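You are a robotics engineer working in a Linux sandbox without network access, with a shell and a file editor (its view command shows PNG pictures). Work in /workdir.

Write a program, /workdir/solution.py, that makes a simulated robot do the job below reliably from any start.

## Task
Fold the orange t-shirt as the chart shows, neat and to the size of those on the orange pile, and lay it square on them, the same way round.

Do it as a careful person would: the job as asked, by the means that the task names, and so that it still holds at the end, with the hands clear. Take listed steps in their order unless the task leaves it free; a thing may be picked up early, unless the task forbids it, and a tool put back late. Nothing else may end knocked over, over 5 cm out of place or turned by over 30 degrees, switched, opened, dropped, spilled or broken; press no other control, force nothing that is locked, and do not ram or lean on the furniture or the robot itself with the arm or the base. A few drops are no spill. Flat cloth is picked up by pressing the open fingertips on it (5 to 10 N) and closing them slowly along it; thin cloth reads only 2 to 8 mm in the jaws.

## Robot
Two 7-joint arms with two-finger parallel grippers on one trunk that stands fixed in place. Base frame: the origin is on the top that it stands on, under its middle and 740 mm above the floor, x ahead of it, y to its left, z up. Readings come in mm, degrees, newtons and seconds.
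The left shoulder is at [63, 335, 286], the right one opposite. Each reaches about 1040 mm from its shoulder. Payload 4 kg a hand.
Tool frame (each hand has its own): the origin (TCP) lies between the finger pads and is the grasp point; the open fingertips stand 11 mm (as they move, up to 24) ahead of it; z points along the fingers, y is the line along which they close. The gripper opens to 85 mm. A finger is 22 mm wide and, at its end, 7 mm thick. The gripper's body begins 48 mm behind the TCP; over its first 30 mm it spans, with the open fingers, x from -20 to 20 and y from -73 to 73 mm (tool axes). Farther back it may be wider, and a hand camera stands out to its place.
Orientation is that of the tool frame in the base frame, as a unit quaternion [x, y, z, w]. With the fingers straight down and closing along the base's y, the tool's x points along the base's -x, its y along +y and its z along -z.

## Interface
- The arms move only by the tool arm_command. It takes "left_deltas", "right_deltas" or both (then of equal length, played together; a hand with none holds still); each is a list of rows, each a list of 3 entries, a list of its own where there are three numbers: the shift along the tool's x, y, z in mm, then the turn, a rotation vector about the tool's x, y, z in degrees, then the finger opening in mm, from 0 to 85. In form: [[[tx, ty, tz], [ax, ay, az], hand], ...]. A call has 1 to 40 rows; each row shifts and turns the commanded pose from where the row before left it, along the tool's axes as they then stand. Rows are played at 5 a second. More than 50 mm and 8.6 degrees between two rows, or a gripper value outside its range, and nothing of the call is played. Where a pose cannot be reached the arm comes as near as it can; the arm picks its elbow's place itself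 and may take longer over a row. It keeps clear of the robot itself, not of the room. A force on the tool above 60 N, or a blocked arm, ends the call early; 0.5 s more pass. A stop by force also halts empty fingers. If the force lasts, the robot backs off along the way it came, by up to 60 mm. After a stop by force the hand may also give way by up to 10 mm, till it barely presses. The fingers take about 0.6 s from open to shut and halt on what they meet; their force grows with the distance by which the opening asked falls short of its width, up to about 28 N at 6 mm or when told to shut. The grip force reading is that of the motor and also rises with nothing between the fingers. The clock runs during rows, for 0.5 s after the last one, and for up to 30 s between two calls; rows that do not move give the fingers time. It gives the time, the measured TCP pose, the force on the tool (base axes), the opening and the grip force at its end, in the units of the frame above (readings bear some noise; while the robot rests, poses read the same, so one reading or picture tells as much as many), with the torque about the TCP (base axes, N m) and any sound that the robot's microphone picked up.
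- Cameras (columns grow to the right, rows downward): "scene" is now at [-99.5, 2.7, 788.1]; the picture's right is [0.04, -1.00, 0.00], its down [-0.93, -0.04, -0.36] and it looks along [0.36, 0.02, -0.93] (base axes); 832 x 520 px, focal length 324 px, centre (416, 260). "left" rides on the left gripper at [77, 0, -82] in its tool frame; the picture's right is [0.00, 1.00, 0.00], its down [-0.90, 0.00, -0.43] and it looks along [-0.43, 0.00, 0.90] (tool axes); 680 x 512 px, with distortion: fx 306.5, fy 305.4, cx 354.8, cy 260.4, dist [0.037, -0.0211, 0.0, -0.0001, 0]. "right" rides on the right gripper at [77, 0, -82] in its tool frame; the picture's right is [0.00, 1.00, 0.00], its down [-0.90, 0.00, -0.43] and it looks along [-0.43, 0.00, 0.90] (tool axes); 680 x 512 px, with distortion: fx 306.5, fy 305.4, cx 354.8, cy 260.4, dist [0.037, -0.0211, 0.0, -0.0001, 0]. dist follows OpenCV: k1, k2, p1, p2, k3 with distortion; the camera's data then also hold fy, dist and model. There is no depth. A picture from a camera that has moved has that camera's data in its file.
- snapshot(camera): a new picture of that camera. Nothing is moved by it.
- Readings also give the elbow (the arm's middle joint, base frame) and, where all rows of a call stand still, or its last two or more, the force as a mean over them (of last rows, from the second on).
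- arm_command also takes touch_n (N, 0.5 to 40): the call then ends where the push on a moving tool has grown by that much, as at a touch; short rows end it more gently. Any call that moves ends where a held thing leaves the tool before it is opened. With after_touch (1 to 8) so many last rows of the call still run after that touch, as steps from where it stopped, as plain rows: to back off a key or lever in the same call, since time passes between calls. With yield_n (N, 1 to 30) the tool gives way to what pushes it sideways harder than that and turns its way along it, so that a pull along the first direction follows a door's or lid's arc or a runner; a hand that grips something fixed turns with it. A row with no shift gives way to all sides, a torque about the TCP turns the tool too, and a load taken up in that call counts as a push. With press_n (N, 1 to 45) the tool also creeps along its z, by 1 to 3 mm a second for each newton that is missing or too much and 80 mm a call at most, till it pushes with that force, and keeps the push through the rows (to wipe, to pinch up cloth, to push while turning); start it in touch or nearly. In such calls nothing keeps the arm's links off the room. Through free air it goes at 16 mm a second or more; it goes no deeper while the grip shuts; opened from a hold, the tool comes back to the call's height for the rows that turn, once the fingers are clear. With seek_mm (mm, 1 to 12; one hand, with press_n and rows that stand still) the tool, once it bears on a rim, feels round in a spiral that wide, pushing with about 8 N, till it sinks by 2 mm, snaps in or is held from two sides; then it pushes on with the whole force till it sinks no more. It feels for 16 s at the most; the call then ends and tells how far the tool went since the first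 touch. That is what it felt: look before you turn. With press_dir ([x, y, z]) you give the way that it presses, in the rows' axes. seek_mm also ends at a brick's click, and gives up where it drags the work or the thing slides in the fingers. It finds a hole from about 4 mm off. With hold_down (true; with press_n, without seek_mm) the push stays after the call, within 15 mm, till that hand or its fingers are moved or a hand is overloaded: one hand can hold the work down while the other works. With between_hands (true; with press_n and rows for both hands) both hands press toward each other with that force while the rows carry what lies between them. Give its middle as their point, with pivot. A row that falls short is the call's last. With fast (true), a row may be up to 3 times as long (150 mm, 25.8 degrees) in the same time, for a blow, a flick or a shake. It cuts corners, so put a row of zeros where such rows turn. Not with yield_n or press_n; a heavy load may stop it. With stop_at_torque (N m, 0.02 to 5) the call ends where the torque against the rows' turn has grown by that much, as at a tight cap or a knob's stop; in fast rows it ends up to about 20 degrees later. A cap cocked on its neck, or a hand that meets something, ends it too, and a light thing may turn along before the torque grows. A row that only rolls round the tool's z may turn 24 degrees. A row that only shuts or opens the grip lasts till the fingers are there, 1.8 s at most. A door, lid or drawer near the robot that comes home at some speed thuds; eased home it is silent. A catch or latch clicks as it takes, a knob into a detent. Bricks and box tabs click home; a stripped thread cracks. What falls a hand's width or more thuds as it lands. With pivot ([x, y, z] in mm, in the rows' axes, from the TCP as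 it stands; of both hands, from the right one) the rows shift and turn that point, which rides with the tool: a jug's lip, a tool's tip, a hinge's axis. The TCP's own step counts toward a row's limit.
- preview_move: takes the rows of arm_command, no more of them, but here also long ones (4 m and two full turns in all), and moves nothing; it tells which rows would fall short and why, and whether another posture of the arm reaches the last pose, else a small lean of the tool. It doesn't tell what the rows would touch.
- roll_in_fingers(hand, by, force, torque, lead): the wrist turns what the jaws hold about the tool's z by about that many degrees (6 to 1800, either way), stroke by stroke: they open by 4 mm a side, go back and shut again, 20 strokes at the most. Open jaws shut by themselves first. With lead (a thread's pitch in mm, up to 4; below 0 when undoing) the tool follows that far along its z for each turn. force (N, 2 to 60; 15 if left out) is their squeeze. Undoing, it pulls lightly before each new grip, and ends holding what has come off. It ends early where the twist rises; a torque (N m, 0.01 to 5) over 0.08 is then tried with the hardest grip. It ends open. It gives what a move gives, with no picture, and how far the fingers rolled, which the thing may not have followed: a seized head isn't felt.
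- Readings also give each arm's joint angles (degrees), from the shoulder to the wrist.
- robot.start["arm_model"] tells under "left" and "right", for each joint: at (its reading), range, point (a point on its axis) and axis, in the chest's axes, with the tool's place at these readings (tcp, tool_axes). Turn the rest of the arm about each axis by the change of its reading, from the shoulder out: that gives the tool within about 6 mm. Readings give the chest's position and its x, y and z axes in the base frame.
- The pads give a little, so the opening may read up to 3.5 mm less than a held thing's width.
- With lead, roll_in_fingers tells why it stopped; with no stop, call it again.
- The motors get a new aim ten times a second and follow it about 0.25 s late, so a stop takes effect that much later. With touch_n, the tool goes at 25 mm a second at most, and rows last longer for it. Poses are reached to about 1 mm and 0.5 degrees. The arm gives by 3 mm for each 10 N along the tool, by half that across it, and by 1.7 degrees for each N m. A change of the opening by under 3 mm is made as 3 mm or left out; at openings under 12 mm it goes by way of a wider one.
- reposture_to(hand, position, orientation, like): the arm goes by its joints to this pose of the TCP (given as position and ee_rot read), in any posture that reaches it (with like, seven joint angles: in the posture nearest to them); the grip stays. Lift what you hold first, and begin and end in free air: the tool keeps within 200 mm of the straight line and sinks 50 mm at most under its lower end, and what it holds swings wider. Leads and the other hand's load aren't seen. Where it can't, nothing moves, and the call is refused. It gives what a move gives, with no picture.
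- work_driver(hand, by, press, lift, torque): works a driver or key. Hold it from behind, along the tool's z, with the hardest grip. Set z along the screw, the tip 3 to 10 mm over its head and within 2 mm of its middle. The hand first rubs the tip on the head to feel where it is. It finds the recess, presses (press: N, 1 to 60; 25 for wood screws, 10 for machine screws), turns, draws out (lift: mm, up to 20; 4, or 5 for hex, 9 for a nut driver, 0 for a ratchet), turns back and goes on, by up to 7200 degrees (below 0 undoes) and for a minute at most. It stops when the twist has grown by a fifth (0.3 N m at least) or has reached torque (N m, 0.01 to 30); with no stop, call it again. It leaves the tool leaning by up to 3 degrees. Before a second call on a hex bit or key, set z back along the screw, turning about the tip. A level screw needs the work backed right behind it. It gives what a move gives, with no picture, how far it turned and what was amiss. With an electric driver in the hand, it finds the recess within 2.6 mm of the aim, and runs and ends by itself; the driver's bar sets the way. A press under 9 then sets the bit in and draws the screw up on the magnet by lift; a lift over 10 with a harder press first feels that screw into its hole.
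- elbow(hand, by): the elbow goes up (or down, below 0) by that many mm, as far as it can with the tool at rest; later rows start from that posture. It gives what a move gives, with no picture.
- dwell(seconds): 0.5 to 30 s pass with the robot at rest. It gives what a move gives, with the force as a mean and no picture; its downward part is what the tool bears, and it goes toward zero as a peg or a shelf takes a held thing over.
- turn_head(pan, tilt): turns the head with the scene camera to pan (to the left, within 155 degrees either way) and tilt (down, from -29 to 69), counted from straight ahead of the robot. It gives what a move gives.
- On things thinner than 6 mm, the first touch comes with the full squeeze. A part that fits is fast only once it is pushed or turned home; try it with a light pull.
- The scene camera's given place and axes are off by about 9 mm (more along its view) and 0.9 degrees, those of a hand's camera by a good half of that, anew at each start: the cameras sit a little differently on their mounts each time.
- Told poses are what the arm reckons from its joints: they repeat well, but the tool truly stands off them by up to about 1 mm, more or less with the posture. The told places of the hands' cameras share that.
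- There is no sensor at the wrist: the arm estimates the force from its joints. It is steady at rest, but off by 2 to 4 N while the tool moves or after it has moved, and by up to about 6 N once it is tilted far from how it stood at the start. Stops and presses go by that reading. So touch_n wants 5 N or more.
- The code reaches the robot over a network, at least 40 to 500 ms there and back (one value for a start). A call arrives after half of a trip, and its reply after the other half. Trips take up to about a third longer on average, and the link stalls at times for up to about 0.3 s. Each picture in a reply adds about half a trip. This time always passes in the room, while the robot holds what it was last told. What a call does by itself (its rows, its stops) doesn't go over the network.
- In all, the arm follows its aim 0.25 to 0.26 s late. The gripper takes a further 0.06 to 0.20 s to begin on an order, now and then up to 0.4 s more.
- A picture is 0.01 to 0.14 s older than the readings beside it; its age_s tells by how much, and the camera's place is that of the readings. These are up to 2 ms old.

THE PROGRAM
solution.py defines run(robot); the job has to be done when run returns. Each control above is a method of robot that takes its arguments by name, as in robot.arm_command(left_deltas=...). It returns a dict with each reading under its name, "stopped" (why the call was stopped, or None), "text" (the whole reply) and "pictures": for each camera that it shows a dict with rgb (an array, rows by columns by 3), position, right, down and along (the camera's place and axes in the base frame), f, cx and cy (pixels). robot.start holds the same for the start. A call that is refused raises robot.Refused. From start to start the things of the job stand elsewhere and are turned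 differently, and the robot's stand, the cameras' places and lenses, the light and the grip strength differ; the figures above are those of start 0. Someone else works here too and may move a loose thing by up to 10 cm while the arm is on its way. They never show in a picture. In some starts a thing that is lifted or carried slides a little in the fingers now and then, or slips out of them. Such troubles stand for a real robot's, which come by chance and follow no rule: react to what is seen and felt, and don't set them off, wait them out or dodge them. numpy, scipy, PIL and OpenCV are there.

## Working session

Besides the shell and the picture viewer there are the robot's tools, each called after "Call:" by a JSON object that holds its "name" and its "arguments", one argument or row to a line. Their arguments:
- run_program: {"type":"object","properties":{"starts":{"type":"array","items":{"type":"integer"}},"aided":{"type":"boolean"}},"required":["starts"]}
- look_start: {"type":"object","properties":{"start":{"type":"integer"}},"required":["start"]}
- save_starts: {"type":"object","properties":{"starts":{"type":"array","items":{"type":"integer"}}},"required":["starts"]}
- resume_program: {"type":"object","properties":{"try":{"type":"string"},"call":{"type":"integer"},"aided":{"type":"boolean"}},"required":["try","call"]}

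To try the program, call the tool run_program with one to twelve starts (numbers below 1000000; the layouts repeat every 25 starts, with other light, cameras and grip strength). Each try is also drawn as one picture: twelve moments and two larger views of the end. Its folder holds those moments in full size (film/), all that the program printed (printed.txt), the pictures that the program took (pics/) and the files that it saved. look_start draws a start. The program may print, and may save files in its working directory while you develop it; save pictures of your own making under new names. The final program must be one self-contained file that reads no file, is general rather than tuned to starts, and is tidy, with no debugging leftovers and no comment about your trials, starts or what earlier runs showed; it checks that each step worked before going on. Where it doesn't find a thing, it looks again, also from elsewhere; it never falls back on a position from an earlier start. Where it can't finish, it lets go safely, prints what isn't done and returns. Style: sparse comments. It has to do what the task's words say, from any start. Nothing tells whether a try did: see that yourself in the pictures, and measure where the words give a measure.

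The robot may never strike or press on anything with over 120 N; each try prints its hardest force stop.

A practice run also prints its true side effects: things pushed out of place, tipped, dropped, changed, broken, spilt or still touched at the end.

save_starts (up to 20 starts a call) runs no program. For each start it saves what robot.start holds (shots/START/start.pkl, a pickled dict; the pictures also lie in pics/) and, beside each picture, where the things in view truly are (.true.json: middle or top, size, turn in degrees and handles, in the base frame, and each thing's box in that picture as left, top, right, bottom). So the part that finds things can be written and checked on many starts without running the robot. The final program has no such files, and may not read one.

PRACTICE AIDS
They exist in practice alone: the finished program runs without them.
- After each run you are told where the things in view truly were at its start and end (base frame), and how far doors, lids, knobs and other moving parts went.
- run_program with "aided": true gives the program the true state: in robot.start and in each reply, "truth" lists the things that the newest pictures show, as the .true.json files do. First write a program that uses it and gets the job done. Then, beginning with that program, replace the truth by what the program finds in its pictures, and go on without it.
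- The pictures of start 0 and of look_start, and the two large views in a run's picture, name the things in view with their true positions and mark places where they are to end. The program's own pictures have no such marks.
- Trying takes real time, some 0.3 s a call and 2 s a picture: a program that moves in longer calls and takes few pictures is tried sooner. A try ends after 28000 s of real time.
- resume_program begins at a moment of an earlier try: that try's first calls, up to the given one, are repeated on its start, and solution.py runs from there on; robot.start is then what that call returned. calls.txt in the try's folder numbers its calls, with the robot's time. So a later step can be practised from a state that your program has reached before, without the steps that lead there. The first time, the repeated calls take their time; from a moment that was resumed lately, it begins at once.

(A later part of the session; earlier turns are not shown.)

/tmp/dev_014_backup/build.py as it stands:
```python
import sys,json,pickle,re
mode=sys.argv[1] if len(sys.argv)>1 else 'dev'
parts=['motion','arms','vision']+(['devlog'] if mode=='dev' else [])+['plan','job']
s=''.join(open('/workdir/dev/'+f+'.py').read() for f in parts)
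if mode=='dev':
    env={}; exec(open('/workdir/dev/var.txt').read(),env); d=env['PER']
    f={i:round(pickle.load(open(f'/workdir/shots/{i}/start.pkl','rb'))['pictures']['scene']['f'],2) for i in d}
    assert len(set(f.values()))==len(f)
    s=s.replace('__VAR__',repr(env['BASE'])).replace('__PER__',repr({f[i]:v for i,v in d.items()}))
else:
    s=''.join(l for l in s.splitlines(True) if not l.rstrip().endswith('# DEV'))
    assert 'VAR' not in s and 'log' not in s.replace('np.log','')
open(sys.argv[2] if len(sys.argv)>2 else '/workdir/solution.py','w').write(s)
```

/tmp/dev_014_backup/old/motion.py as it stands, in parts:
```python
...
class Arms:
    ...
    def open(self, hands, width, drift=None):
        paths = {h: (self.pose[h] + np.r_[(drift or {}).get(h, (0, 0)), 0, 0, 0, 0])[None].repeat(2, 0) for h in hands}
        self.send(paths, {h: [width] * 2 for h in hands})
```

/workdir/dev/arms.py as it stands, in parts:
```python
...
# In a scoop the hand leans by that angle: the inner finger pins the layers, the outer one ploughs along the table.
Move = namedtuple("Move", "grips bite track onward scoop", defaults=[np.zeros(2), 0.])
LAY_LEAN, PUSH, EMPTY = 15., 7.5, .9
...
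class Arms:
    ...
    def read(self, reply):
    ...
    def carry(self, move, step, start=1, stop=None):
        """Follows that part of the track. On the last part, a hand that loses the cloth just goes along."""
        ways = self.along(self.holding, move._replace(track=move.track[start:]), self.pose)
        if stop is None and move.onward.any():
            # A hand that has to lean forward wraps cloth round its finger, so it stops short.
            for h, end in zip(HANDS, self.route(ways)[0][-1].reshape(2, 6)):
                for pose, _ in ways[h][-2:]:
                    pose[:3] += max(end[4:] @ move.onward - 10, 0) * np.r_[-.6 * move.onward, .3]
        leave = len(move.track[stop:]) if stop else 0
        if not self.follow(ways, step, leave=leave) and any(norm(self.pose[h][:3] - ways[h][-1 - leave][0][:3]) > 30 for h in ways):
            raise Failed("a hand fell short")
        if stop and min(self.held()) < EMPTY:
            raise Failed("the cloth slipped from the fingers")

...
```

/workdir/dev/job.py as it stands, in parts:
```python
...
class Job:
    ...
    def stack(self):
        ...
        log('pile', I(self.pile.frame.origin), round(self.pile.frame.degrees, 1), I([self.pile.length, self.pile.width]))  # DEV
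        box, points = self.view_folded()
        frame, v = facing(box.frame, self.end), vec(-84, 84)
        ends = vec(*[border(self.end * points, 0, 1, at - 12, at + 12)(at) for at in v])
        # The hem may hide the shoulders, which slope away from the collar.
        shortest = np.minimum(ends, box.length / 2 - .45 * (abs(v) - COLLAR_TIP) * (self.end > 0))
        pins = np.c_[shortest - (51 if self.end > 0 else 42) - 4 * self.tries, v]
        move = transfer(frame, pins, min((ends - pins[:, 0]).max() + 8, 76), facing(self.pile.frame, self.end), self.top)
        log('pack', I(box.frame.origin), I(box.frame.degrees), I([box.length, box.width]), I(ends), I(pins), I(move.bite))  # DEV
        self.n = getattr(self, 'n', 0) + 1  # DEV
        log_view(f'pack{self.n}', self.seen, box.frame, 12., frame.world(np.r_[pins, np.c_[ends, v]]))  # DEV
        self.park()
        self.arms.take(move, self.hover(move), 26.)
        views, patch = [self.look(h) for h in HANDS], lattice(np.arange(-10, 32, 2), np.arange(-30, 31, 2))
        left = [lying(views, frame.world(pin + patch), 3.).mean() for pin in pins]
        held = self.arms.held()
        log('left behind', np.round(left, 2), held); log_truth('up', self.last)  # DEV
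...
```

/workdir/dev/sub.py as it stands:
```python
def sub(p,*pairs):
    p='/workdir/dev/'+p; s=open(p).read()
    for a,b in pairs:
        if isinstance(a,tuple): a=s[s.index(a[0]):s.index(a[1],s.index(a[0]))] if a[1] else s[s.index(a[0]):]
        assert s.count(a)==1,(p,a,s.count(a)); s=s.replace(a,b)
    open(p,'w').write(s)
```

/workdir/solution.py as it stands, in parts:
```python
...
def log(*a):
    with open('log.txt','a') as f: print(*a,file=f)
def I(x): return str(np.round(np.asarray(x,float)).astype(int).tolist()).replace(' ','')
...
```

```bash
cd /workdir && grep -H "^slid\| slid " runs/02[6789]_start*/printed.txt | sed 's/printed.txt://' | head -60; cat dev/brief.sh; cat dev/dry2.sh
```

```text
r=$1; shift; for s in "$@"; do echo "== $s"; grep -E 'RETRY|FAILED|^plan|^end|^pack|^folded|^crease|^strip|left behind|^slid|^spread|back out|^shoulders' /workdir/runs/${r}_start$s/log.txt | sed -E 's/^plan [0-9]+ prior [0-9]+ rough [0-9]+//; s/ BEST//; s/ [0-9]+ s / /' | tr -d "'" | cut -c1-110 | tr '\n' ';' ; echo " moved" $(grep '   moved' /workdir/runs/${r}_start$s/log.txt | awk '{print $2}') $(grep '## end' /workdir/runs/${r}_start$s/log.txt | grep -o 'top [0-9.]*'); done
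#!/bin/bash
cd /workdir; A=(); B=(); k=0; for s in "$@"; do if ((k++%2)); then B+=($s); else A+=($s); fi; done
sed 's#/tmp/dry#/tmp/dry2#g' dev/dry.py > /tmp/dry2.py
OMP_NUM_THREADS=1 OPENBLAS_NUM_THREADS=1 python3 dev/dry.py "${A[@]}" > /tmp/a.txt 2>&1 &
OMP_NUM_THREADS=1 OPENBLAS_NUM_THREADS=1 python3 /tmp/dry2.py "${B[@]}" > /tmp/b.txt 2>&1; wait; cat /tmp/a.txt /tmp/b.txt | grep -v -E 'strain ([7-9]|1[01]) ' | cut -c1-150
```

```bash
cd /workdir && tail -40 runs/029_start5/printed.txt | cut -c1-260
```

```text
Not done: the shirt does not lie square on the pile
```

```bash
cd /workdir && grep -H "^slid" runs/02[679]_start*/log.txt | sed 's/log.txt://' | head -60; tail -60 runs/029_start5/log.txt | cut -c1-240
```

```text
runs/026_start102/slid [[-3,5],[477,0]]
runs/026_start102/slid [[0,-3],[480,-3]]
runs/026_start103/slid [[-4,8],[476,4]]
runs/026_start103/slid [[-4,-5],[476,-2]]
runs/026_start106/slid [[-3,10],[477,-2]]
runs/026_start106/slid [[-3,-3],[477,-1]]
runs/026_start109/slid [[-1,-5],[479,-10]]
runs/026_start109/slid [[2,4],[482,3]]
runs/026_start114/slid [[0,6],[480,5]]
runs/026_start114/slid [[4,3],[483,-6]]
runs/026_start116/slid [[2,0],[482,-7]]
runs/026_start116/slid [[-20,16],[460,-2]]
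runs/026_start120/slid [[1,-3],[481,-8]]
runs/026_start120/slid [[1,-2],[481,7]]
runs/026_start122/slid [[-2,6],[478,3]]
runs/026_start122/slid [[-1,-5],[479,-2]]
runs/026_start123/slid [[-4,6],[476,0]]
runs/026_start123/slid [[-5,-6],[475,-3]]
runs/026_start124/slid [[1,1],[481,-2]]
runs/026_start124/slid [[1,6],[481,-2]]
runs/027_start125/slid [[0,3],[480,7]]
runs/027_start125/slid [[1,-2],[481,-5]]
runs/027_start126/slid [[0,-6],[480,2]]
runs/027_start126/slid [[0,13],[480,-4]]
runs/027_start128/slid [[-5,10],[475,-4]]
runs/027_start128/slid [[-4,-4],[476,-2]]
runs/027_start131/slid [[-5,12],[475,-2]]
runs/027_start131/slid [[-3,2],[477,-1]]
runs/027_start133/slid [[2,-5],[482,2]]
runs/027_start133/slid [[-3,-2],[477,1]]
runs/027_start141/slid [[2,-2],[482,0]]
runs/027_start141/slid [[-27,-13],[452,4]]
runs/027_start142/slid [[1,-1],[481,1]]
runs/027_start142/slid [[1,16],[480,-1]]
runs/027_start144/slid [[-2,8],[478,10]]
runs/027_start144/slid [[2,-2],[482,-3]]
runs/027_start145/slid [[-3,4],[477,6]]
runs/027_start145/slid [[0,-1],[480,-2]]
runs/027_start148/slid [[-3,9],[477,-2]]
runs/027_start148/slid [[-3,-2],[477,-1]]
runs/029_start0/slid [[-2,-3],[478,-9]]
runs/029_start0/slid [[-1,4],[479,3]]
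runs/029_start1/slid [[1,-1],[481,-2]]
runs/029_start1/slid [[-2,14],[478,-3]]
runs/029_start10/slid [[1,1],[481,9]]
runs/029_start10/slid [[-6,6],[473,-3]]
runs/029_start13/slid [[1,-3],[481,-2]]
runs/029_start13/slid [[0,2],[480,4]]
runs/029_start17/slid [[3,-3],[483,-3]]
runs/029_start17/slid [[-2,10],[478,-1]]
runs/029_start19/slid [[-4,2],[476,15]]
runs/029_start19/slid [[1,-4],[481,-7]]
runs/029_start22/slid [[-2,0],[478,10]]
runs/029_start22/slid [[3,-1],[483,-3]]
runs/029_start23/slid [[-4,11],[476,-1]]
runs/029_start23/slid [[-3,-11],[477,0]]
runs/029_start3/slid [[-3,9],[477,-3]]
runs/029_start3/slid [[-5,-7],[475,0]]
runs/029_start5/slid [[3,4],[483,0]]
runs/029_start5/slid [[-3,2],[477,0]]
   !! [63,41,-17,109,20,33,8] [39,34,1,126,-2,20,-138] [175,-86,9,79,0,0,328,-114,9,79,0,0] []
STEP stack() at 462.5
t=465.3 r=2678  | l [271,179,262,138,0,0] e2/0 F[0,0,1] w19.9 | r [352,-285,263,115,0,0] e2/0 F[0,0,-1] w19.9
t=468.0 r=2680  | l [382,478,330,204,0,0] e2/0 F[0,-1,0] w19.9 | r [380,-478,330,155,0,0] e1/0 F[0,0,0] w19.9
t=474.2 r=2684  | l [193,507,320,155,0,0] e1/0 F[-2,0,0] w85.2 | r [380,-478,331,155,0,0] e1/0 F[0,0,0] w19.9
t=480.0 r=2689  | l [115,547,321,335,0,0] e1/1 F[2,-2,1] w85.2 | r [380,-478,330,155,0,0] e1/0 F[0,0,1] w19.9
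pile [152,528] 11.6 [231,207]
t=485.1 r=2694  | l [379,479,329,205,0,0] e2/0 F[0,-1,1] w85.2 | r [380,-478,330,155,0,0] e1/0 F[0,-1,0] w19.9
t=489.5 r=2698  | l [318,142,380,156,0,0] e1/0 F[1,-1,1] w85.2 | r [380,-478,330,155,0,0] e0/0 F[1,0,1] w19.9
t=492.6 r=2700  | l [269,-151,322,114,0,0] e3/1 F[-1,-2,0] w85.2 | r [380,-478,330,155,0,0] e1/0 F[0,-1,1] w19.9
   elbow left [89,43] 1.7 [57,31,-19,59,9,91,-6]
## pack t=0 [[203, -196, 7], [279, -203, 17], [282, -114, 17], [248, -138, 28]] [226, -225, 2] top 37.0 c [[329, -233, 8], [377, -9, 28], [179, 26, 17], [144, -206, 3]]
pack [251,-110] -100 [260,206] [128,124] [[86,-84],[82,84]] 50
t=496.9 r=2704  | l [328,185,383,162,0,-1] e1/0 F[0,-1,1] w85.2 | r [380,-478,330,155,0,0] e0/0 F[1,-2,1] w19.9
t=499.8 r=2706  | l [380,477,332,205,0,0] e2/1 F[0,-1,0] w85.2 | r [380,-479,330,155,0,0] e1/0 F[0,-1,1] w19.9
take  {'right': '[345,-13,12,170,-11,-14]', 'left': '[192,10,12,180,4,-16]'}
t=505.6 r=2712  | l [272,211,251,191,2,-9] e0/0 F[0,0,1] w50.4 | r [359,-212,251,164,-6,-8] e1/0 F[0,-1,0] w49.9
t=508.1 r=2714  | l [192,10,62,180,4,-16] e0/0 F[-1,0,0] w50.4 | r [345,-14,63,170,-11,-14] e1/0 F[-2,0,0] w49.9
   elbow right [73,57] 1.2 [39,46,-16,87,13,67,-70]
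   moved 0
t=510.8 r=2719  | l [192,10,13,180,4,-16] e0/0 F[0,0,0] w50.4 | r [345,-13,13,170,-11,-15] e1/0 F[0,-1,0] w49.9
t=514.0 r=2748  | r [339,-36,8,170,-11,-14] e2/1 F[-2,2,8] w7.9 | l [188,-16,8,180,4,-16] e2/0 F[1,3,6] w7.6
t=517.9 r=2790  | l [179,-55,98,180,5,-14] e2/0 F[-1,0,-1] w7.2 | r [333,-82,97,170,-8,-13] e4/0 F[-2,-1,0] w7.6
left behind [0. 0.] [7.6, 7.2]
## up t=0 [[205, -201, 7], [279, -207, 15], [280, -122, 22], [245, -147, 28]] [227, -232, 2] top 122.0 c [[329, -238, 8], [364, -79, 106], [157, -51, 108], [146, -217, 3]]
t=524.5 r=2838  | l [173,-17,281,169,8,-10] e1/1 F[0,0,-1] w7.2 | r [320,-76,282,158,-2,-9] e2/0 F[-1,0,0] w7.6
t=527.8 r=2863  | l [220,310,282,140,5,-8] e1/0 F[1,-1,0] w7.2 | r [322,187,282,130,2,-4] e1/0 F[-1,2,1] w7.6
   elbow left [278,61] 2.7 [8,-26,9,126,-4,75,41]
t=533.8 r=2907  | l [273,637,281,111,11,-5] e1/1 F[0,-4,1] w7.2 | r [304,479,282,103,14,31] e1/0 F[0,1,0] w7.2
   elbow left [150,55] 1.9 [66,-12,125,100,-1,71,128]
## hang t=0 [[262, 617, 91], [296, 511, 101], [281, 528, 147], [261, 573, 122]] [317, 573, 53] top 307.0 c [[258, 470, 118], [329, 464, 261], [281, 668, 80], [224, 647, 107]]
t=542.7 r=2979  | l [54,593,60,113,-1,4] e2/1 F[3,-4,4] w7.6 | r [99,438,70,90,-42,21] e3/1 F[0,2,-1] w7.2
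## laid t=0 [[218, 633, 46], [238, 496, 50], [193, 515, 46], [200, 579, 52]] [272, 585, 26] top 92.0 c [[91, 412, 63], [298, 475, 42], [233, 682, 33], [43, 615, 51]]
t=544.2 r=2996  | l [39,591,56,114,-3,5] e2/1 F[2,-1,1] w35.5 | r [91,436,76,90,-51,23] e2/1 F[1,-2,0] w35.2
   elbow right [61,33] 1.8 [63,80,-18,30,-40,75,-144]
   back out right
t=547.6 r=3023  | l [-3,583,57,116,-6,4] e1/0 F[2,-1,0] w35.5 | r [129,419,103,90,-51,23] e0/0 F[1,-1,-1] w35.2
STEP inspect() at 547.6
t=551.7 r=3033  | l [183,534,270,160,-3,2] e2/0 F[0,-1,1] w35.5 | r [250,-17,273,122,-25,12] e2/0 F[0,-2,-1] w35.2
   elbow left [169,55] 2.4 [94,10,158,117,0,72,85]
t=557.2 r=3038  | l [381,478,330,205,0,0] e1/0 F[0,0,1] w35.5 | r [378,-480,331,155,0,0] e2/0 F[1,0,0] w35.2
t=566.5 r=3049  | l [173,568,320,245,0,0] e1/0 F[1,1,0] w84.8 | r [381,-479,330,155,0,0] e1/0 F[0,-1,2] w35.2
## end t=0 [[216, 635, 46], [237, 496, 49], [192, 516, 46], [199, 580, 52]] [270, 587, 27] top 77.0 c [[67, 408, 66], [298, 478, 45], [231, 682, 30], [7, 596, 49]]
end ('[6,14]', 5.9, '[261,220]', '[29,17]')
t=569.9 r=3054  | l [113,501,190,335,0,0] e1/0 F[0,0,1] w84.8 | r [380,-479,331,155,0,0] e1/0 F[0,-1,1] w35.2
t=571.8 r=3057  | l [128,539,190,335,0,0] e1/0 F[0,-2,1] w84.8
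t=572.9 r=3059  | l [146,573,189,335,0,0] e1/0 F[0,-1,1] w84.8
t=577.3 r=3066  | l [380,477,330,205,0,0] e1/0 F[-1,0,1] w84.8 | r [379,-478,330,155,0,0] e1/0 F[-1,-1,-1] w35.2
RETRY inspect the shirt does not lie square on the pile
t=581.3 r=3070  | l [126,566,319,305,0,0] e1/0 F[0,-1,0] w84.8 | r [380,-478,330,155,0,0] e1/0 F[-1,-1,0] w35.2
## end t=0 [[216, 635, 46], [237, 496, 49], [192, 516, 46], [199, 580, 52]] [270, 587, 27] top 77.0 c [[67, 408, 66], [298, 478, 45], [231, 682, 30], [7, 596, 49]]
end ('[1,14]', 6.1, '[252,220]', '[32,16]')
t=584.9 r=3074  | l [381,478,329,205,0,0] e1/0 F[-1,0,1] w84.8 | r [380,-478,330,155,0,0] e1/0 F[-2,-1,1] w35.2
RETRY inspect the shirt does not lie square on the pile
t=586.8 r=3076  | l [196,531,320,185,0,0] e1/0 F[0,-2,1] w84.8 | r [380,-479,331,155,0,0] e1/0 F[-1,0,1] w35.2
## end t=0 [[216, 635, 46], [237, 496, 49], [192, 516, 46], [199, 580, 52]] [270, 587, 27] top 77.0 c [[67, 408, 66], [298, 478, 45], [231, 682, 30], [7, 596, 49]]
end ('[8,12]', 4.1, '[264,221]', '[28,20]')
t=589.5 r=3080  | l [379,478,329,205,0,0] e1/0 F[-1,0,1] w84.8 | r [380,-478,330,155,0,0] e1/0 F[-1,-2,0] w35.2
RETRY inspect the shirt does not lie square on the pile
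FAILED the shirt does not lie square on the pile
```

```bash
cd /workdir && python3 - <<'E'
exec(open('/workdir/dev/sub.py').read())
sub('arms.py',
('''Move = namedtuple("Move", "grips bite track onward scoop", defaults=[np.zeros(2), 0.])''',
 '''# A hand that has to lean forward wraps cloth round its finger, so it stops short by `wraps` mm a degree.
Move = namedtuple("Move", "grips bite track onward scoop wraps", defaults=[np.zeros(2), 0., .6])'''),
('''            # A hand that has to lean forward wraps cloth round its finger, so it stops short.
''',''),
('''np.r_[-.6 * move.onward, .3]''','''np.r_[-move.wraps * move.onward, .3]'''))
sub('job.py',
('''        log('pack', I(box.frame.origin)''','''        move = move if self.end > 0 else move._replace(wraps=0.)
        log('pack', I(box.frame.origin)'''))
E
python3 dev/build.py && grep -n "wraps" solution.py && timeout 500 bash dev/dry2.sh 5 0 | tail -30
```

```text
274:# A hand that has to lean forward wraps cloth round its finger, so it stops short by `wraps` mm a degree.
275:Move = namedtuple("Move", "grips bite track onward scoop wraps", defaults=[np.zeros(2), 0., .6])
533:                    pose[:3] += max(end[4:] @ move.onward - 10, 0) * np.r_[-move.wraps * move.onward, .3]
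1520:        move = move if self.end > 0 else move._replace(wraps=0.)
===== 5 430.7 s sim 244
   spread [59404,6197,12957] [195,189,276] BEST
   spread [3779,7713,6334] [274,-158,108] BEST
   spread [57320,7258,9579] [195,199,276] BEST
   spread [59404,6197,12957] [195,189,276] BEST
   spread [59404,6197,12957] [195,189,276] BEST
   spread [3779,7713,6334] [274,-158,108] BEST
   spread [57320,7258,9579] [195,199,276] BEST
   spread [57320,7258,9579] [195,199,276] BEST
   spread [3779,7713,6334] [274,-158,108] BEST
   spread [58410,6205,12736] [212,180,272] BEST
plan 10 prior 1613 rough 1641 ['64', '226', '21'] 4 s -1 [274,-158,108] [292,-136,100]  BEST
   spread [3780,7716,6337] [274,-158,108] BEST
   plan strain 16 row 27/27 R ball/cap (4, 0) at [170,-12,54,24,0,0,63,242,58,215,15,16]
   plan strain 17 row 3/3 R ball/cap (4, 0) at [170,-12,5,24,0,0,63,242,9,215,14,15]
plan 142 prior 65 rough 94 ['51', '39'] 30 s [331,-247,110] 75.0  BEST
plan 71 prior 34 rough 3827 ['49596', '5'] 75 s [252,18,20] 1  BEST
plan 71 prior 2529 rough 2608 ['434', '5'] 40 s [254,97,80] -1  BEST
===== 0 127.5 s sim 240
plan 10 prior 695 rough 732 ['269', '74', '162'] 4 s 1 [245,-159,96] [182,-186,100]  BEST
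plan 142 prior 162 rough 236 ['124', '20'] 32 s [222,-170,90] 120.0  BEST
plan 71 prior 37 rough 123 ['567', '41'] 41 s [182,-107,40] 1  BEST
```

Call:
{"name": "run_program", "arguments": {
  "starts": [205,203,206,216,223,200,219,220,201,207,212,215]
}}

```text
start 205: the program ran to its end; ended at 540 s after 195 calls; force stops 0; side effects: none; picture: runs/030_start205/film.png
truly, at the start (base frame, mm): orange t-shirt middle [245.0, 168.0, 23.0], its own corners (two of the hem, then the upper outer ends) [[174.0, -39.0, 2.0], [39.0, 260.0, 2.0], [308.0, 254.0, 1.0], [354.0, 183.0, 1.0]], the middle of its top edge [286.0, 221.0, 35.0], 38% lying open; folding chart middle [532.0, 75.0, 133.0], turned -70.0 degrees; folded orange t-shirt middle [152.0, 526.0, 31.0], turned -77.0 degrees; folded orange t-shirt middle [151.0, 535.0, 10.0], turned -80.0 degrees
truly, at the end (base frame, mm): orange t-shirt middle [136.0, 519.0, 55.0], its own corners (two of the hem, then the upper outer ends) [[197.0, 619.0, 47.0], [229.0, 481.0, 47.0], [174.0, 474.0, 51.0], [170.0, 532.0, 46.0]], the middle of its top edge [269.0, 539.0, 43.0], 30% lying open; folded orange t-shirt middle [152.0, 526.0, 31.0], turned -77.0 degrees; spray starch can middle [680.0, -400.0, 102.0], turned -114.0 degrees; folded orange t-shirt middle [151.0, 535.0, 10.0], turned -80.0 degrees

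start 203: the program ran to its end; ended at 499 s after 177 calls; force stops 0; side effects: none; picture: runs/030_start203/film.png
truly, at the start (base frame, mm): orange t-shirt middle [182.0, -159.0, 23.0], its own corners (two of the hem, then the upper outer ends) [[156.0, 58.0, 2.0], [407.0, -152.0, 2.0], [162.0, -264.0, 1.0], [90.0, -220.0, 1.0]], the middle of its top edge [167.0, -225.0, 35.0], 38% lying open; folded orange t-shirt middle [473.0, -360.0, 31.0], turned 125.0 degrees; folded orange t-shirt middle [472.0, -357.0, 10.0], turned 122.0 degrees
truly, at the end (base frame, mm): orange t-shirt middle [484.0, -358.0, 53.0], its own corners (two of the hem, then the upper outer ends) [[412.0, -454.0, 50.0], [345.0, -352.0, 51.0], [430.0, -361.0, 47.0], [476.0, -383.0, 50.0]], the middle of its top edge [376.0, -410.0, 47.0], 29% lying open; folded orange t-shirt middle [473.0, -360.0, 31.0], turned 125.0 degrees; folded orange t-shirt middle [472.0, -357.0, 10.0], turned 122.0 degrees

start 206: the program ran to its end; ended at 513 s after 188 calls; force stops 0; side effects: none; picture: runs/030_start206/film.png
truly, at the start (base frame, mm): orange t-shirt middle [180.0, -122.0, 23.0], its own corners (two of the hem, then the upper outer ends) [[208.0, 95.0, 2.0], [401.0, -171.0, 2.0], [135.0, -219.0, 1.0], [77.0, -159.0, 1.0]], the middle of its top edge [150.0, -182.0, 35.0], 38% lying open; folded orange t-shirt middle [439.0, -375.0, 31.0], turned 134.0 degrees; folded orange t-shirt middle [442.0, -374.0, 10.0], turned 131.0 degrees
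truly, at the end (base frame, mm): orange t-shirt middle [447.0, -365.0, 54.0], its own corners (two of the hem, then the upper outer ends) [[396.0, -452.0, 51.0], [338.0, -416.0, 56.0], [385.0, -375.0, 51.0], [438.0, -367.0, 51.0]], the middle of its top edge [362.0, -444.0, 48.0], 26% lying open; folded orange t-shirt middle [439.0, -375.0, 31.0], turned 134.0 degrees; folded orange t-shirt middle [442.0, -374.0, 10.0], turned 131.0 degrees

start 216: the program ran to its end; ended at 461 s after 160 calls; force stops 0; side effects: none; picture: runs/030_start216/film.png
truly, at the start (base frame, mm): orange t-shirt middle [154.0, -105.0, 23.0], its own corners (two of the hem, then the upper outer ends) [[233.0, 99.0, 2.0], [356.0, -205.0, 2.0], [87.0, -188.0, 1.0], [44.0, -116.0, 1.0]], the middle of its top edge [110.0, -156.0, 35.0], 38% lying open; folded orange t-shirt middle [498.0, -345.0, 31.0], turned 137.0 degrees; folded orange t-shirt middle [503.0, -346.0, 10.0], turned 135.0 degrees
truly, at the end (base frame, mm): orange t-shirt middle [509.0, -335.0, 53.0], its own corners (two of the hem, then the upper outer ends) [[466.0, -443.0, 55.0], [401.0, -377.0, 51.0], [451.0, -337.0, 48.0], [534.0, -424.0, 51.0]], the middle of its top edge [427.0, -422.0, 52.0], 29% lying open; folded orange t-shirt middle [498.0, -345.0, 31.0], turned 137.0 degrees; folded orange t-shirt middle [503.0, -346.0, 10.0], turned 135.0 degrees

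start 223: the program ran to its end; ended at 500 s after 193 calls; force stops 0; side effects: none; picture: runs/030_start223/film.png
truly, at the start (base frame, mm): orange t-shirt middle [146.0, -101.0, 23.0], its own corners (two of the hem, then the upper outer ends) [[204.0, 109.0, 2.0], [357.0, -181.0, 2.0], [88.0, -191.0, 1.0], [38.0, -123.0, 1.0]], the middle of its top edge [107.0, -156.0, 35.0], 38% lying open; folded orange t-shirt middle [484.0, -311.0, 31.0], turned 141.0 degrees; folded orange t-shirt middle [489.0, -317.0, 10.0], turned 138.0 degrees
truly, at the end (base frame, mm): orange t-shirt middle [497.0, -299.0, 54.0], its own corners (two of the hem, then the upper outer ends) [[462.0, -424.0, 51.0], [341.0, -315.0, 51.0], [437.0, -316.0, 50.0], [458.0, -272.0, 55.0]], the middle of its top edge [411.0, -379.0, 43.0], 29% lying open; folded orange t-shirt middle [484.0, -311.0, 31.0], turned 141.0 degrees; folded orange t-shirt middle [489.0, -317.0, 10.0], turned 138.0 degrees

start 200: the program ran to its end; ended at 502 s after 185 calls; force stops 0; side effects: none; picture: runs/030_start200/film.png
truly, at the start (base frame, mm): orange t-shirt middle [66.0, -145.0, 23.0], its own corners (two of the hem, then the upper outer ends) [[191.0, 34.0, 2.0], [239.0, -290.0, 2.0], [-18.0, -210.0, 1.0], [-43.0, -130.0, 1.0]], the middle of its top edge [12.0, -184.0, 34.0], 38% lying open; folded orange t-shirt middle [114.0, -535.0, 31.0], turned 108.0 degrees; folded orange t-shirt middle [116.0, -544.0, 10.0], turned 105.0 degrees
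truly, at the end (base frame, mm): orange t-shirt middle [122.0, -527.0, 53.0], its own corners (two of the hem, then the upper outer ends) [[34.0, -614.0, 55.0], [6.0, -530.0, 54.0], [116.0, -584.0, 50.0], [103.0, -545.0, 50.0]], the middle of its top edge [5.0, -557.0, 44.0], 28% lying open; folded orange t-shirt middle [114.0, -535.0, 31.0], turned 108.0 degrees; folded orange t-shirt middle [116.0, -544.0, 10.0], turned 105.0 degrees

start 219: the program ran to its end; ended at 512 s after 194 calls; force stops 0; side effects: none; picture: runs/030_start219/film.png
truly, at the start (base frame, mm): orange t-shirt middle [70.0, -161.0, 23.0], its own corners (two of the hem, then the upper outer ends) [[234.0, -16.0, 2.0], [203.0, -343.0, 2.0], [-28.0, -204.0, 1.0], [-33.0, -120.0, 1.0]], the middle of its top edge [7.0, -186.0, 35.0], 38% lying open; folded orange t-shirt middle [149.0, -562.0, 31.0], turned 81.0 degrees
truly, at the end (base frame, mm): orange t-shirt middle [166.0, -551.0, 45.0], its own corners (two of the hem, then the upper outer ends) [[256.0, -689.0, 13.0], [59.0, -628.0, 47.0], [193.0, -586.0, 47.0], [282.0, -587.0, 1.0]], the middle of its top edge [97.0, -663.0, 40.0], 37% lying open
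Not done: the shirt does not lie square on the pile

start 220: the program ran to its end; ended at 462 s after 181 calls; force stops 0; side effects: none; picture: runs/030_start220/film.png
truly, at the start (base frame, mm): orange t-shirt middle [61.0, -161.0, 23.0], its own corners (two of the hem, then the upper outer ends) [[209.0, 0.0, 2.0], [213.0, -328.0, 2.0], [-31.0, -215.0, 1.0], [-45.0, -132.0, 1.0]], the middle of its top edge [2.0, -193.0, 35.0], 38% lying open
truly, at the end (base frame, mm): orange t-shirt middle [140.0, -549.0, 54.0], its own corners (two of the hem, then the upper outer ends) [[23.0, -605.0, 50.0], [20.0, -504.0, 63.0], [129.0, -542.0, 50.0], [115.0, -497.0, 51.0]], the middle of its top edge [32.0, -562.0, 67.0], 27% lying open; folded orange t-shirt middle [124.0, -547.0, 31.0], turned 94.0 degrees; folded orange t-shirt middle [124.0, -553.0, 10.0], turned 91.0 degrees

start 201: the program ran to its end; ended at 432 s after 162 calls; force stops 0; side effects: none; picture: runs/030_start201/film.png
truly, at the start (base frame, mm): orange t-shirt middle [284.0, -190.0, 23.0], its own corners (two of the hem, then the upper outer ends) [[253.0, 26.0, 2.0], [509.0, -178.0, 2.0], [267.0, -296.0, 1.0], [194.0, -254.0, 1.0]], the middle of its top edge [271.0, -256.0, 34.0], 38% lying open; folded orange t-shirt middle [573.0, -408.0, 31.0], turned 156.0 degrees; folded orange t-shirt middle [579.0, -411.0, 10.0], turned 153.0 degrees
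truly, at the end (base frame, mm): orange t-shirt middle [575.0, -404.0, 53.0], its own corners (two of the hem, then the upper outer ends) [[579.0, -530.0, 51.0], [488.0, -492.0, 52.0], [558.0, -445.0, 51.0], [520.0, -412.0, 51.0]], the middle of its top edge [525.0, -511.0, 46.0], 28% lying open; folded orange t-shirt middle [573.0, -408.0, 31.0], turned 156.0 degrees; folded orange t-shirt middle [579.0, -411.0, 10.0], turned 153.0 degrees; folding chart middle [47.0, -558.0, 133.0], turned 138.0 degrees

start 207: the program ran to its end; ended at 501 s after 175 calls; force stops 0; side effects: none; picture: runs/030_start207/film.png
truly, at the start (base frame, mm): orange t-shirt middle [116.0, -187.0, 23.0], its own corners (two of the hem, then the upper outer ends) [[260.0, -23.0, 2.0], [272.0, -350.0, 2.0], [25.0, -243.0, 1.0], [9.0, -161.0, 1.0]], the middle of its top edge [58.0, -221.0, 35.0], 38% lying open; folded orange t-shirt middle [210.0, -549.0, 31.0], turned 69.0 degrees; folded orange t-shirt middle [211.0, -555.0, 10.0], turned 67.0 degrees
truly, at the end (base frame, mm): orange t-shirt middle [222.0, -559.0, 53.0], its own corners (two of the hem, then the upper outer ends) [[105.0, -550.0, 51.0], [145.0, -480.0, 55.0], [190.0, -594.0, 50.0], [205.0, -558.0, 50.0]], the middle of its top edge [106.0, -512.0, 47.0], 28% lying open; folded orange t-shirt middle [210.0, -549.0, 31.0], turned 70.0 degrees; folded orange t-shirt middle [211.0, -555.0, 10.0], turned 67.0 degrees

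start 212: the program ran to its end; ended at 474 s after 174 calls; force stops 0; side effects: none; picture: runs/030_start212/film.png
truly, at the start (base frame, mm): orange t-shirt middle [133.0, -163.0, 23.0], its own corners (two of the hem, then the upper outer ends) [[332.0, -71.0, 2.0], [209.0, -375.0, 2.0], [27.0, -176.0, 1.0], [47.0, -95.0, 1.0]], the middle of its top edge [66.0, -169.0, 35.0], 37% lying open; folded orange t-shirt middle [187.0, -602.0, 31.0], turned 74.0 degrees; folded orange t-shirt middle [189.0, -604.0, 10.0], turned 72.0 degrees
truly, at the end (base frame, mm): orange t-shirt middle [196.0, -601.0, 53.0], its own corners (two of the hem, then the upper outer ends) [[78.0, -612.0, 52.0], [112.0, -528.0, 51.0], [169.0, -630.0, 50.0], [170.0, -609.0, 51.0]], the middle of its top edge [84.0, -568.0, 54.0], 29% lying open; folded orange t-shirt middle [187.0, -602.0, 31.0], turned 74.0 degrees; folded orange t-shirt middle [189.0, -604.0, 10.0], turned 72.0 degrees

start 215: the program ran to its end; ended at 473 s after 176 calls; force stops 0; side effects: none; picture: runs/030_start215/film.png
truly, at the start (base frame, mm): orange t-shirt middle [148.0, -167.0, 23.0], its own corners (two of the hem, then the upper outer ends) [[335.0, -54.0, 2.0], [247.0, -370.0, 2.0], [44.0, -192.0, 1.0], [54.0, -109.0, 1.0]], the middle of its top edge [82.0, -181.0, 35.0], 38% lying open; folded orange t-shirt middle [187.0, -582.0, 31.0], turned 113.0 degrees; folded orange t-shirt middle [189.0, -587.0, 10.0], turned 110.0 degrees
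truly, at the end (base frame, mm): orange t-shirt middle [194.0, -572.0, 53.0], its own corners (two of the hem, then the upper outer ends) [[110.0, -653.0, 51.0], [79.0, -589.0, 52.0], [199.0, -603.0, 54.0], [156.0, -617.0, 51.0]], the middle of its top edge [86.0, -613.0, 51.0], 27% lying open; folded orange t-shirt middle [186.0, -582.0, 31.0], turned 113.0 degrees; folded orange t-shirt middle [189.0, -587.0, 10.0], turned 110.0 degrees
```

```bash
cd /workdir && cp solution.py dev/old/v030.py; bash dev/brief.sh 030 205 203 206 216 223 200 219 220 201 207 212 215; python3 dev/grid.py 030 205,203,206,216,223,200,219,220,201,207,212,215 pack1,end 0.75 3 "(0,340,0,340)"
```

```text
== 205
 [65, 133, 32] 1 [205,169,276] [172,233,284] ;spread [481,448] 169 [232,7];crease [111,114,113,112];slid [[7,3],[487,-4]];crease [109,105,93,85]; [54, 4] [207,189,-73] 75.0 ;slid [[-3,-1],[477,0]];strip [-96, -103, -99, -103, 97, 101, 102, 100] neck [484,-11];shoulders 75.0 [1,4] 1;folded [290,-74] -72 [262,205]; [106147, 1] [289,-77,18] 1 ; [839, 5] [233,-115,-132] -1 ;pack [234,-116] -131 [256,209] [125,126] [[83,-84],[84,84]] 50;left behind [0. 0.] [7.1, 7.1];   back out right;end ([-4,-3], -2.4, [261,222], [17,-11]); moved 0 0 0 0 0 0 0 0 0
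== 203
 [208, 98, 27] -1 [69,248,312] [46,189,304] stay;spread [481,339] 136 [220,6];crease [103,112,107,104];slid [[-5,9],[475,-2]];crease [96,105,105,103]; [159, 31] [128,162,-56] 75.0 ;slid [[-3,-9],[477,1]];strip [-101, -104, -99, -98, 103, 104, 101, 97] neck [484,8];shoulders 75.0 [-2,-3] -3;folded [274,-69] -54 [257,214]; [68, 5] [273,-72,36] 1 ;pack [272,-70] 34 [260,213] [111,113] [[60,-84],[62,84]] 59;left behind [0. 0.] [9.2, 7.8];end ([-2,2], -0.8, [245,213], [5,-10]); moved 0 0 0 0 0 0 0 0
== 206
 [224, 129, 27] -1 [69,248,312] [46,189,304] stay;spread [482,334] 135 [225,11];crease [106,109,102,97];slid [[-5,6],[475,-2]];crease [107,114,115,113]; [154, 36] [121,175,-54] 75.0 ;slid [[-3,-4],[477,-2]];strip [-97, -98, -99, -100, 93, 99, 99, 100] neck [485,1];shoulders 75.0 [-5,-12] -1;folded [273,-58] -57 [255,205]; [74, 6] [272,-140,13] 1 ;pack [270,-134] 10 [257,205] [110,113] [[59,-84],[62,84]] 59;left behind [0. 0.] [7.9, 6.7];end ([-5,1], 1.4, [241,209], [3,-6]); moved 0 0 0 0 0 0 0 0
== 216
 [4, 4, 67] 1 [473,-187,136] [413,-257,136] ;spread [478,365] 142 [237,-6];crease [115,117,112,104];slid [[2,-3],[482,-2]];crease [88,101,109,113]; [44, 13] [414,-132,134] 120.0 ;slid [[-21,16],[459,0]];RETRY fold_hem the shirt did not come along; [39] [418,-158,133] 120.0 ;strip [-106, -106, -106, -103, 103, 107, 105, 104] neck [485,-3];shoulders 120.0 [2,-2] 1;folded [260,16] 133 [261,214]; [71, 3] [279,-85,113] 1 ;pack [280,-82] 113 [259,215] [115,105] [[64,-84],[54,84]] 59;left behind [0.   0.01] [8.6, 8.2];end ([-6,1], 0.6, [243,221], [5,-5]); moved 0 0 0 0 0 0 0 0
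== 223
 [207, 131, 28] -1 [69,248,312] [46,189,304] stay;spread [481,319] 127 [227,31];crease [109,110,104,102];slid [[-3,11],[476,-2]];RETRY fold_side the fingers missed the cloth;crease [106,102,112,115]; [110, 49] [101,187,-55] 75.0 ;slid [[-6,-6],[474,-2]];strip [-101, -101, -98, -98, 112, 98, 99, 97] neck [479,-3];shoulders 75.0 [-5,-17] 3;folded [233,-49] -52 [250,228]; [49, 6] [252,-92,28] 1 ;pack [251,-88] 25 [250,228] [108,109] [[57,-84],[58,84]] 59;left behind [0.   0.08] [8.5, 7.1];end ([-6,1], 0.6, [236,221], [8,-7]); moved 0 0 0 0 0 0 0 0 0
== 200
 [116, 65, 100] -1 [252,166,260] [198,183,256] stay;spread [485,406] 156 [226,12];crease [95,100,101,100];slid [[-2,3],[478,9]];crease [107,112,112,108]; [106, 20] [252,211,-94] 120.0 ;slid [[3,-3],[483,-5]];strip [-100, -100, -100, -104, 97, 101, 102, 99] neck [482,3];shoulders 120.0 [1,-4] -1;folded [227,-24] -93 [254,206]; [608, 57] [204,-108,27] 1 ;pack [207,-104] 25 [256,205] [107,113] [[56,-84],[62,84]] 59;left behind [0. 0.] [8.7, 7.2];   back out left;end ([1,-1], 2.0, [242,216], [3,-19]); moved 0 0 0 0 0 0 0 0
== 219
 [125, 65, 100] -1 [252,166,260] [198,183,256] ;spread [488,425] 161 [222,6];crease [101,108,105,105];slid [[0,1],[480,6]];crease [119,116,111,105]; [70, 20] [216,150,-86] 120.0 ;slid [[-3,0],[477,-4]];strip [-102, -105, -101, -101, 107, 106, 102, 99] neck [486,4];shoulders 120.0 [3,-8] 0;folded [218,-83] -86 [251,214]; [393, 126] [196,-107,34] 1 ;pack [209,-96] 69 [229,257] [116,99] [[50,-84],[48,84]] 74;left behind [0. 0.] [8.4, 8.4];   back out left;end None;RETRY inspect the shirt does not lie square on the pile;end None;RETRY inspect the shirt does not lie square on the pile;end ([-19,3], 168.4, [282,245], [44,-36]);RETRY inspect the shirt does not lie square on the pile;FAILED the shirt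 does not lie square on the pile; moved 0 0 0 0 0 0 0 0
== 220
 [250, 58, 109] 1 [252,-166,100] [192,-196,100] stay;spread [488,447] 168 [226,6];crease [109,108,103,97];slid [[-2,1],[478,-8]];crease [116,116,112,112]; [83, 13] [245,-162,91] 120.0 ;slid [[-1,2],[479,2]];strip [-102, -103, -100, -99, 104, 104, 101, 94] neck [486,-1];shoulders 120.0 [0,-4] 0;folded [241,69] 93 [259,209]; [437, 4] [200,-90,43] 1 ;pack [202,-84] 42 [257,212] [110,112] [[59,-84],[61,84]] 59;left behind [0. 0.] [6.7, 7.2];   back out left;end ([-7,1], 0.5, [236,215], [-4,-6]); moved 0 0 0 0 0 2 0 0
== 201
 [2, 2, 3] 1 [464,-214,140] [474,-311,144] ;spread [478,426] 162 [228,-6];crease [113,113,110,99];slid [[2,-1],[482,0]];crease [81,97,107,115]; [68, 1] [466,-225,132] 75.0 ;slid [[-2,12],[477,-1]];strip [-101, -105, -102, -100, 105, 104, 102, 103] neck [486,9];shoulders 75.0 [4,-1] 1;folded [278,-20] 132 [256,209]; [280, 3] [276,-81,92] 1 ;pack [281,-77] 93 [256,210] [111,112] [[60,-84],[61,84]] 59;left behind [0. 0.] [8.7, 7.6];end ([3,1], 2.9, [243,214], [11,-9]); moved 0 0 0 0 0 0 0 0
== 207
 [247, 41, 94] -1 [262,156,260] [222,196,260] ;spread [483,458] 169 [226,12];crease [91,97,101,102];slid [[4,2],[484,2]];crease [113,114,112,107]; [36, 13] [234,75,-82] 120.0 ;slid [[-5,2],[475,-4]];strip [-100, -102, -100, -101, 99, 103, 102, 98] neck [481,0];shoulders 120.0 [0,0] -2;folded [267,-151] -83 [256,203]; [417, 15] [265,-73,7] 1 ;pack [269,-74] 3 [258,206] [112,113] [[61,-84],[62,84]] 59;left behind [0. 0.] [8.4, 7.9];end ([-5,3], -2.0, [246,208], [5,-1]); moved 0 0 0 0 0 0 0 0
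== 212
 [253, 41, 95] -1 [262,156,260] [222,196,260] stay;spread [483,457] 171 [225,9];crease [98,106,105,103];slid [[2,6],[482,2]];crease [114,120,117,113]; [58, 6] [306,237,-93] 75.0 ;slid [[3,-2],[483,-2]];strip [-107, -107, -103, -104, 105, 108, 105, 98] neck [485,-8];shoulders 75.0 [5,-4] -1;folded [289,-44] -94 [253,213]; [626, 4] [266,-6,-4] 1 ;pack [266,-7] -6 [256,216] [111,112] [[60,-84],[61,84]] 59;left behind [0. 0.] [8.8, 7.5];end ([1,-2], 1.0, [243,215], [13,-10]); moved 0 0 0 0 0 0 0 0
== 215
 [228, 57, 85] -1 [272,156,260] [248,193,256] ;spread [485,448] 170 [224,1];crease [98,107,106,103];slid [[2,4],[482,6]];crease [114,118,116,112]; [62, 6] [306,209,-106] 75.0 ;slid [[3,-4],[483,-1]];strip [-103, -103, -103, -103, 97, 104, 104, 104] neck [485,4];shoulders 75.0 [0,-6] -3;folded [227,-59] -106 [253,209]; [540, 19] [243,-81,-16] 1 ;pack [242,-84] -18 [257,213] [108,115] [[57,-84],[64,84]] 59;left behind [0. 0.] [7.6, 6.7];   back out left;end ([-3,-3], 2.5, [234,220], [-1,-19]); moved 0 0 0 0 0 0 0 0
```

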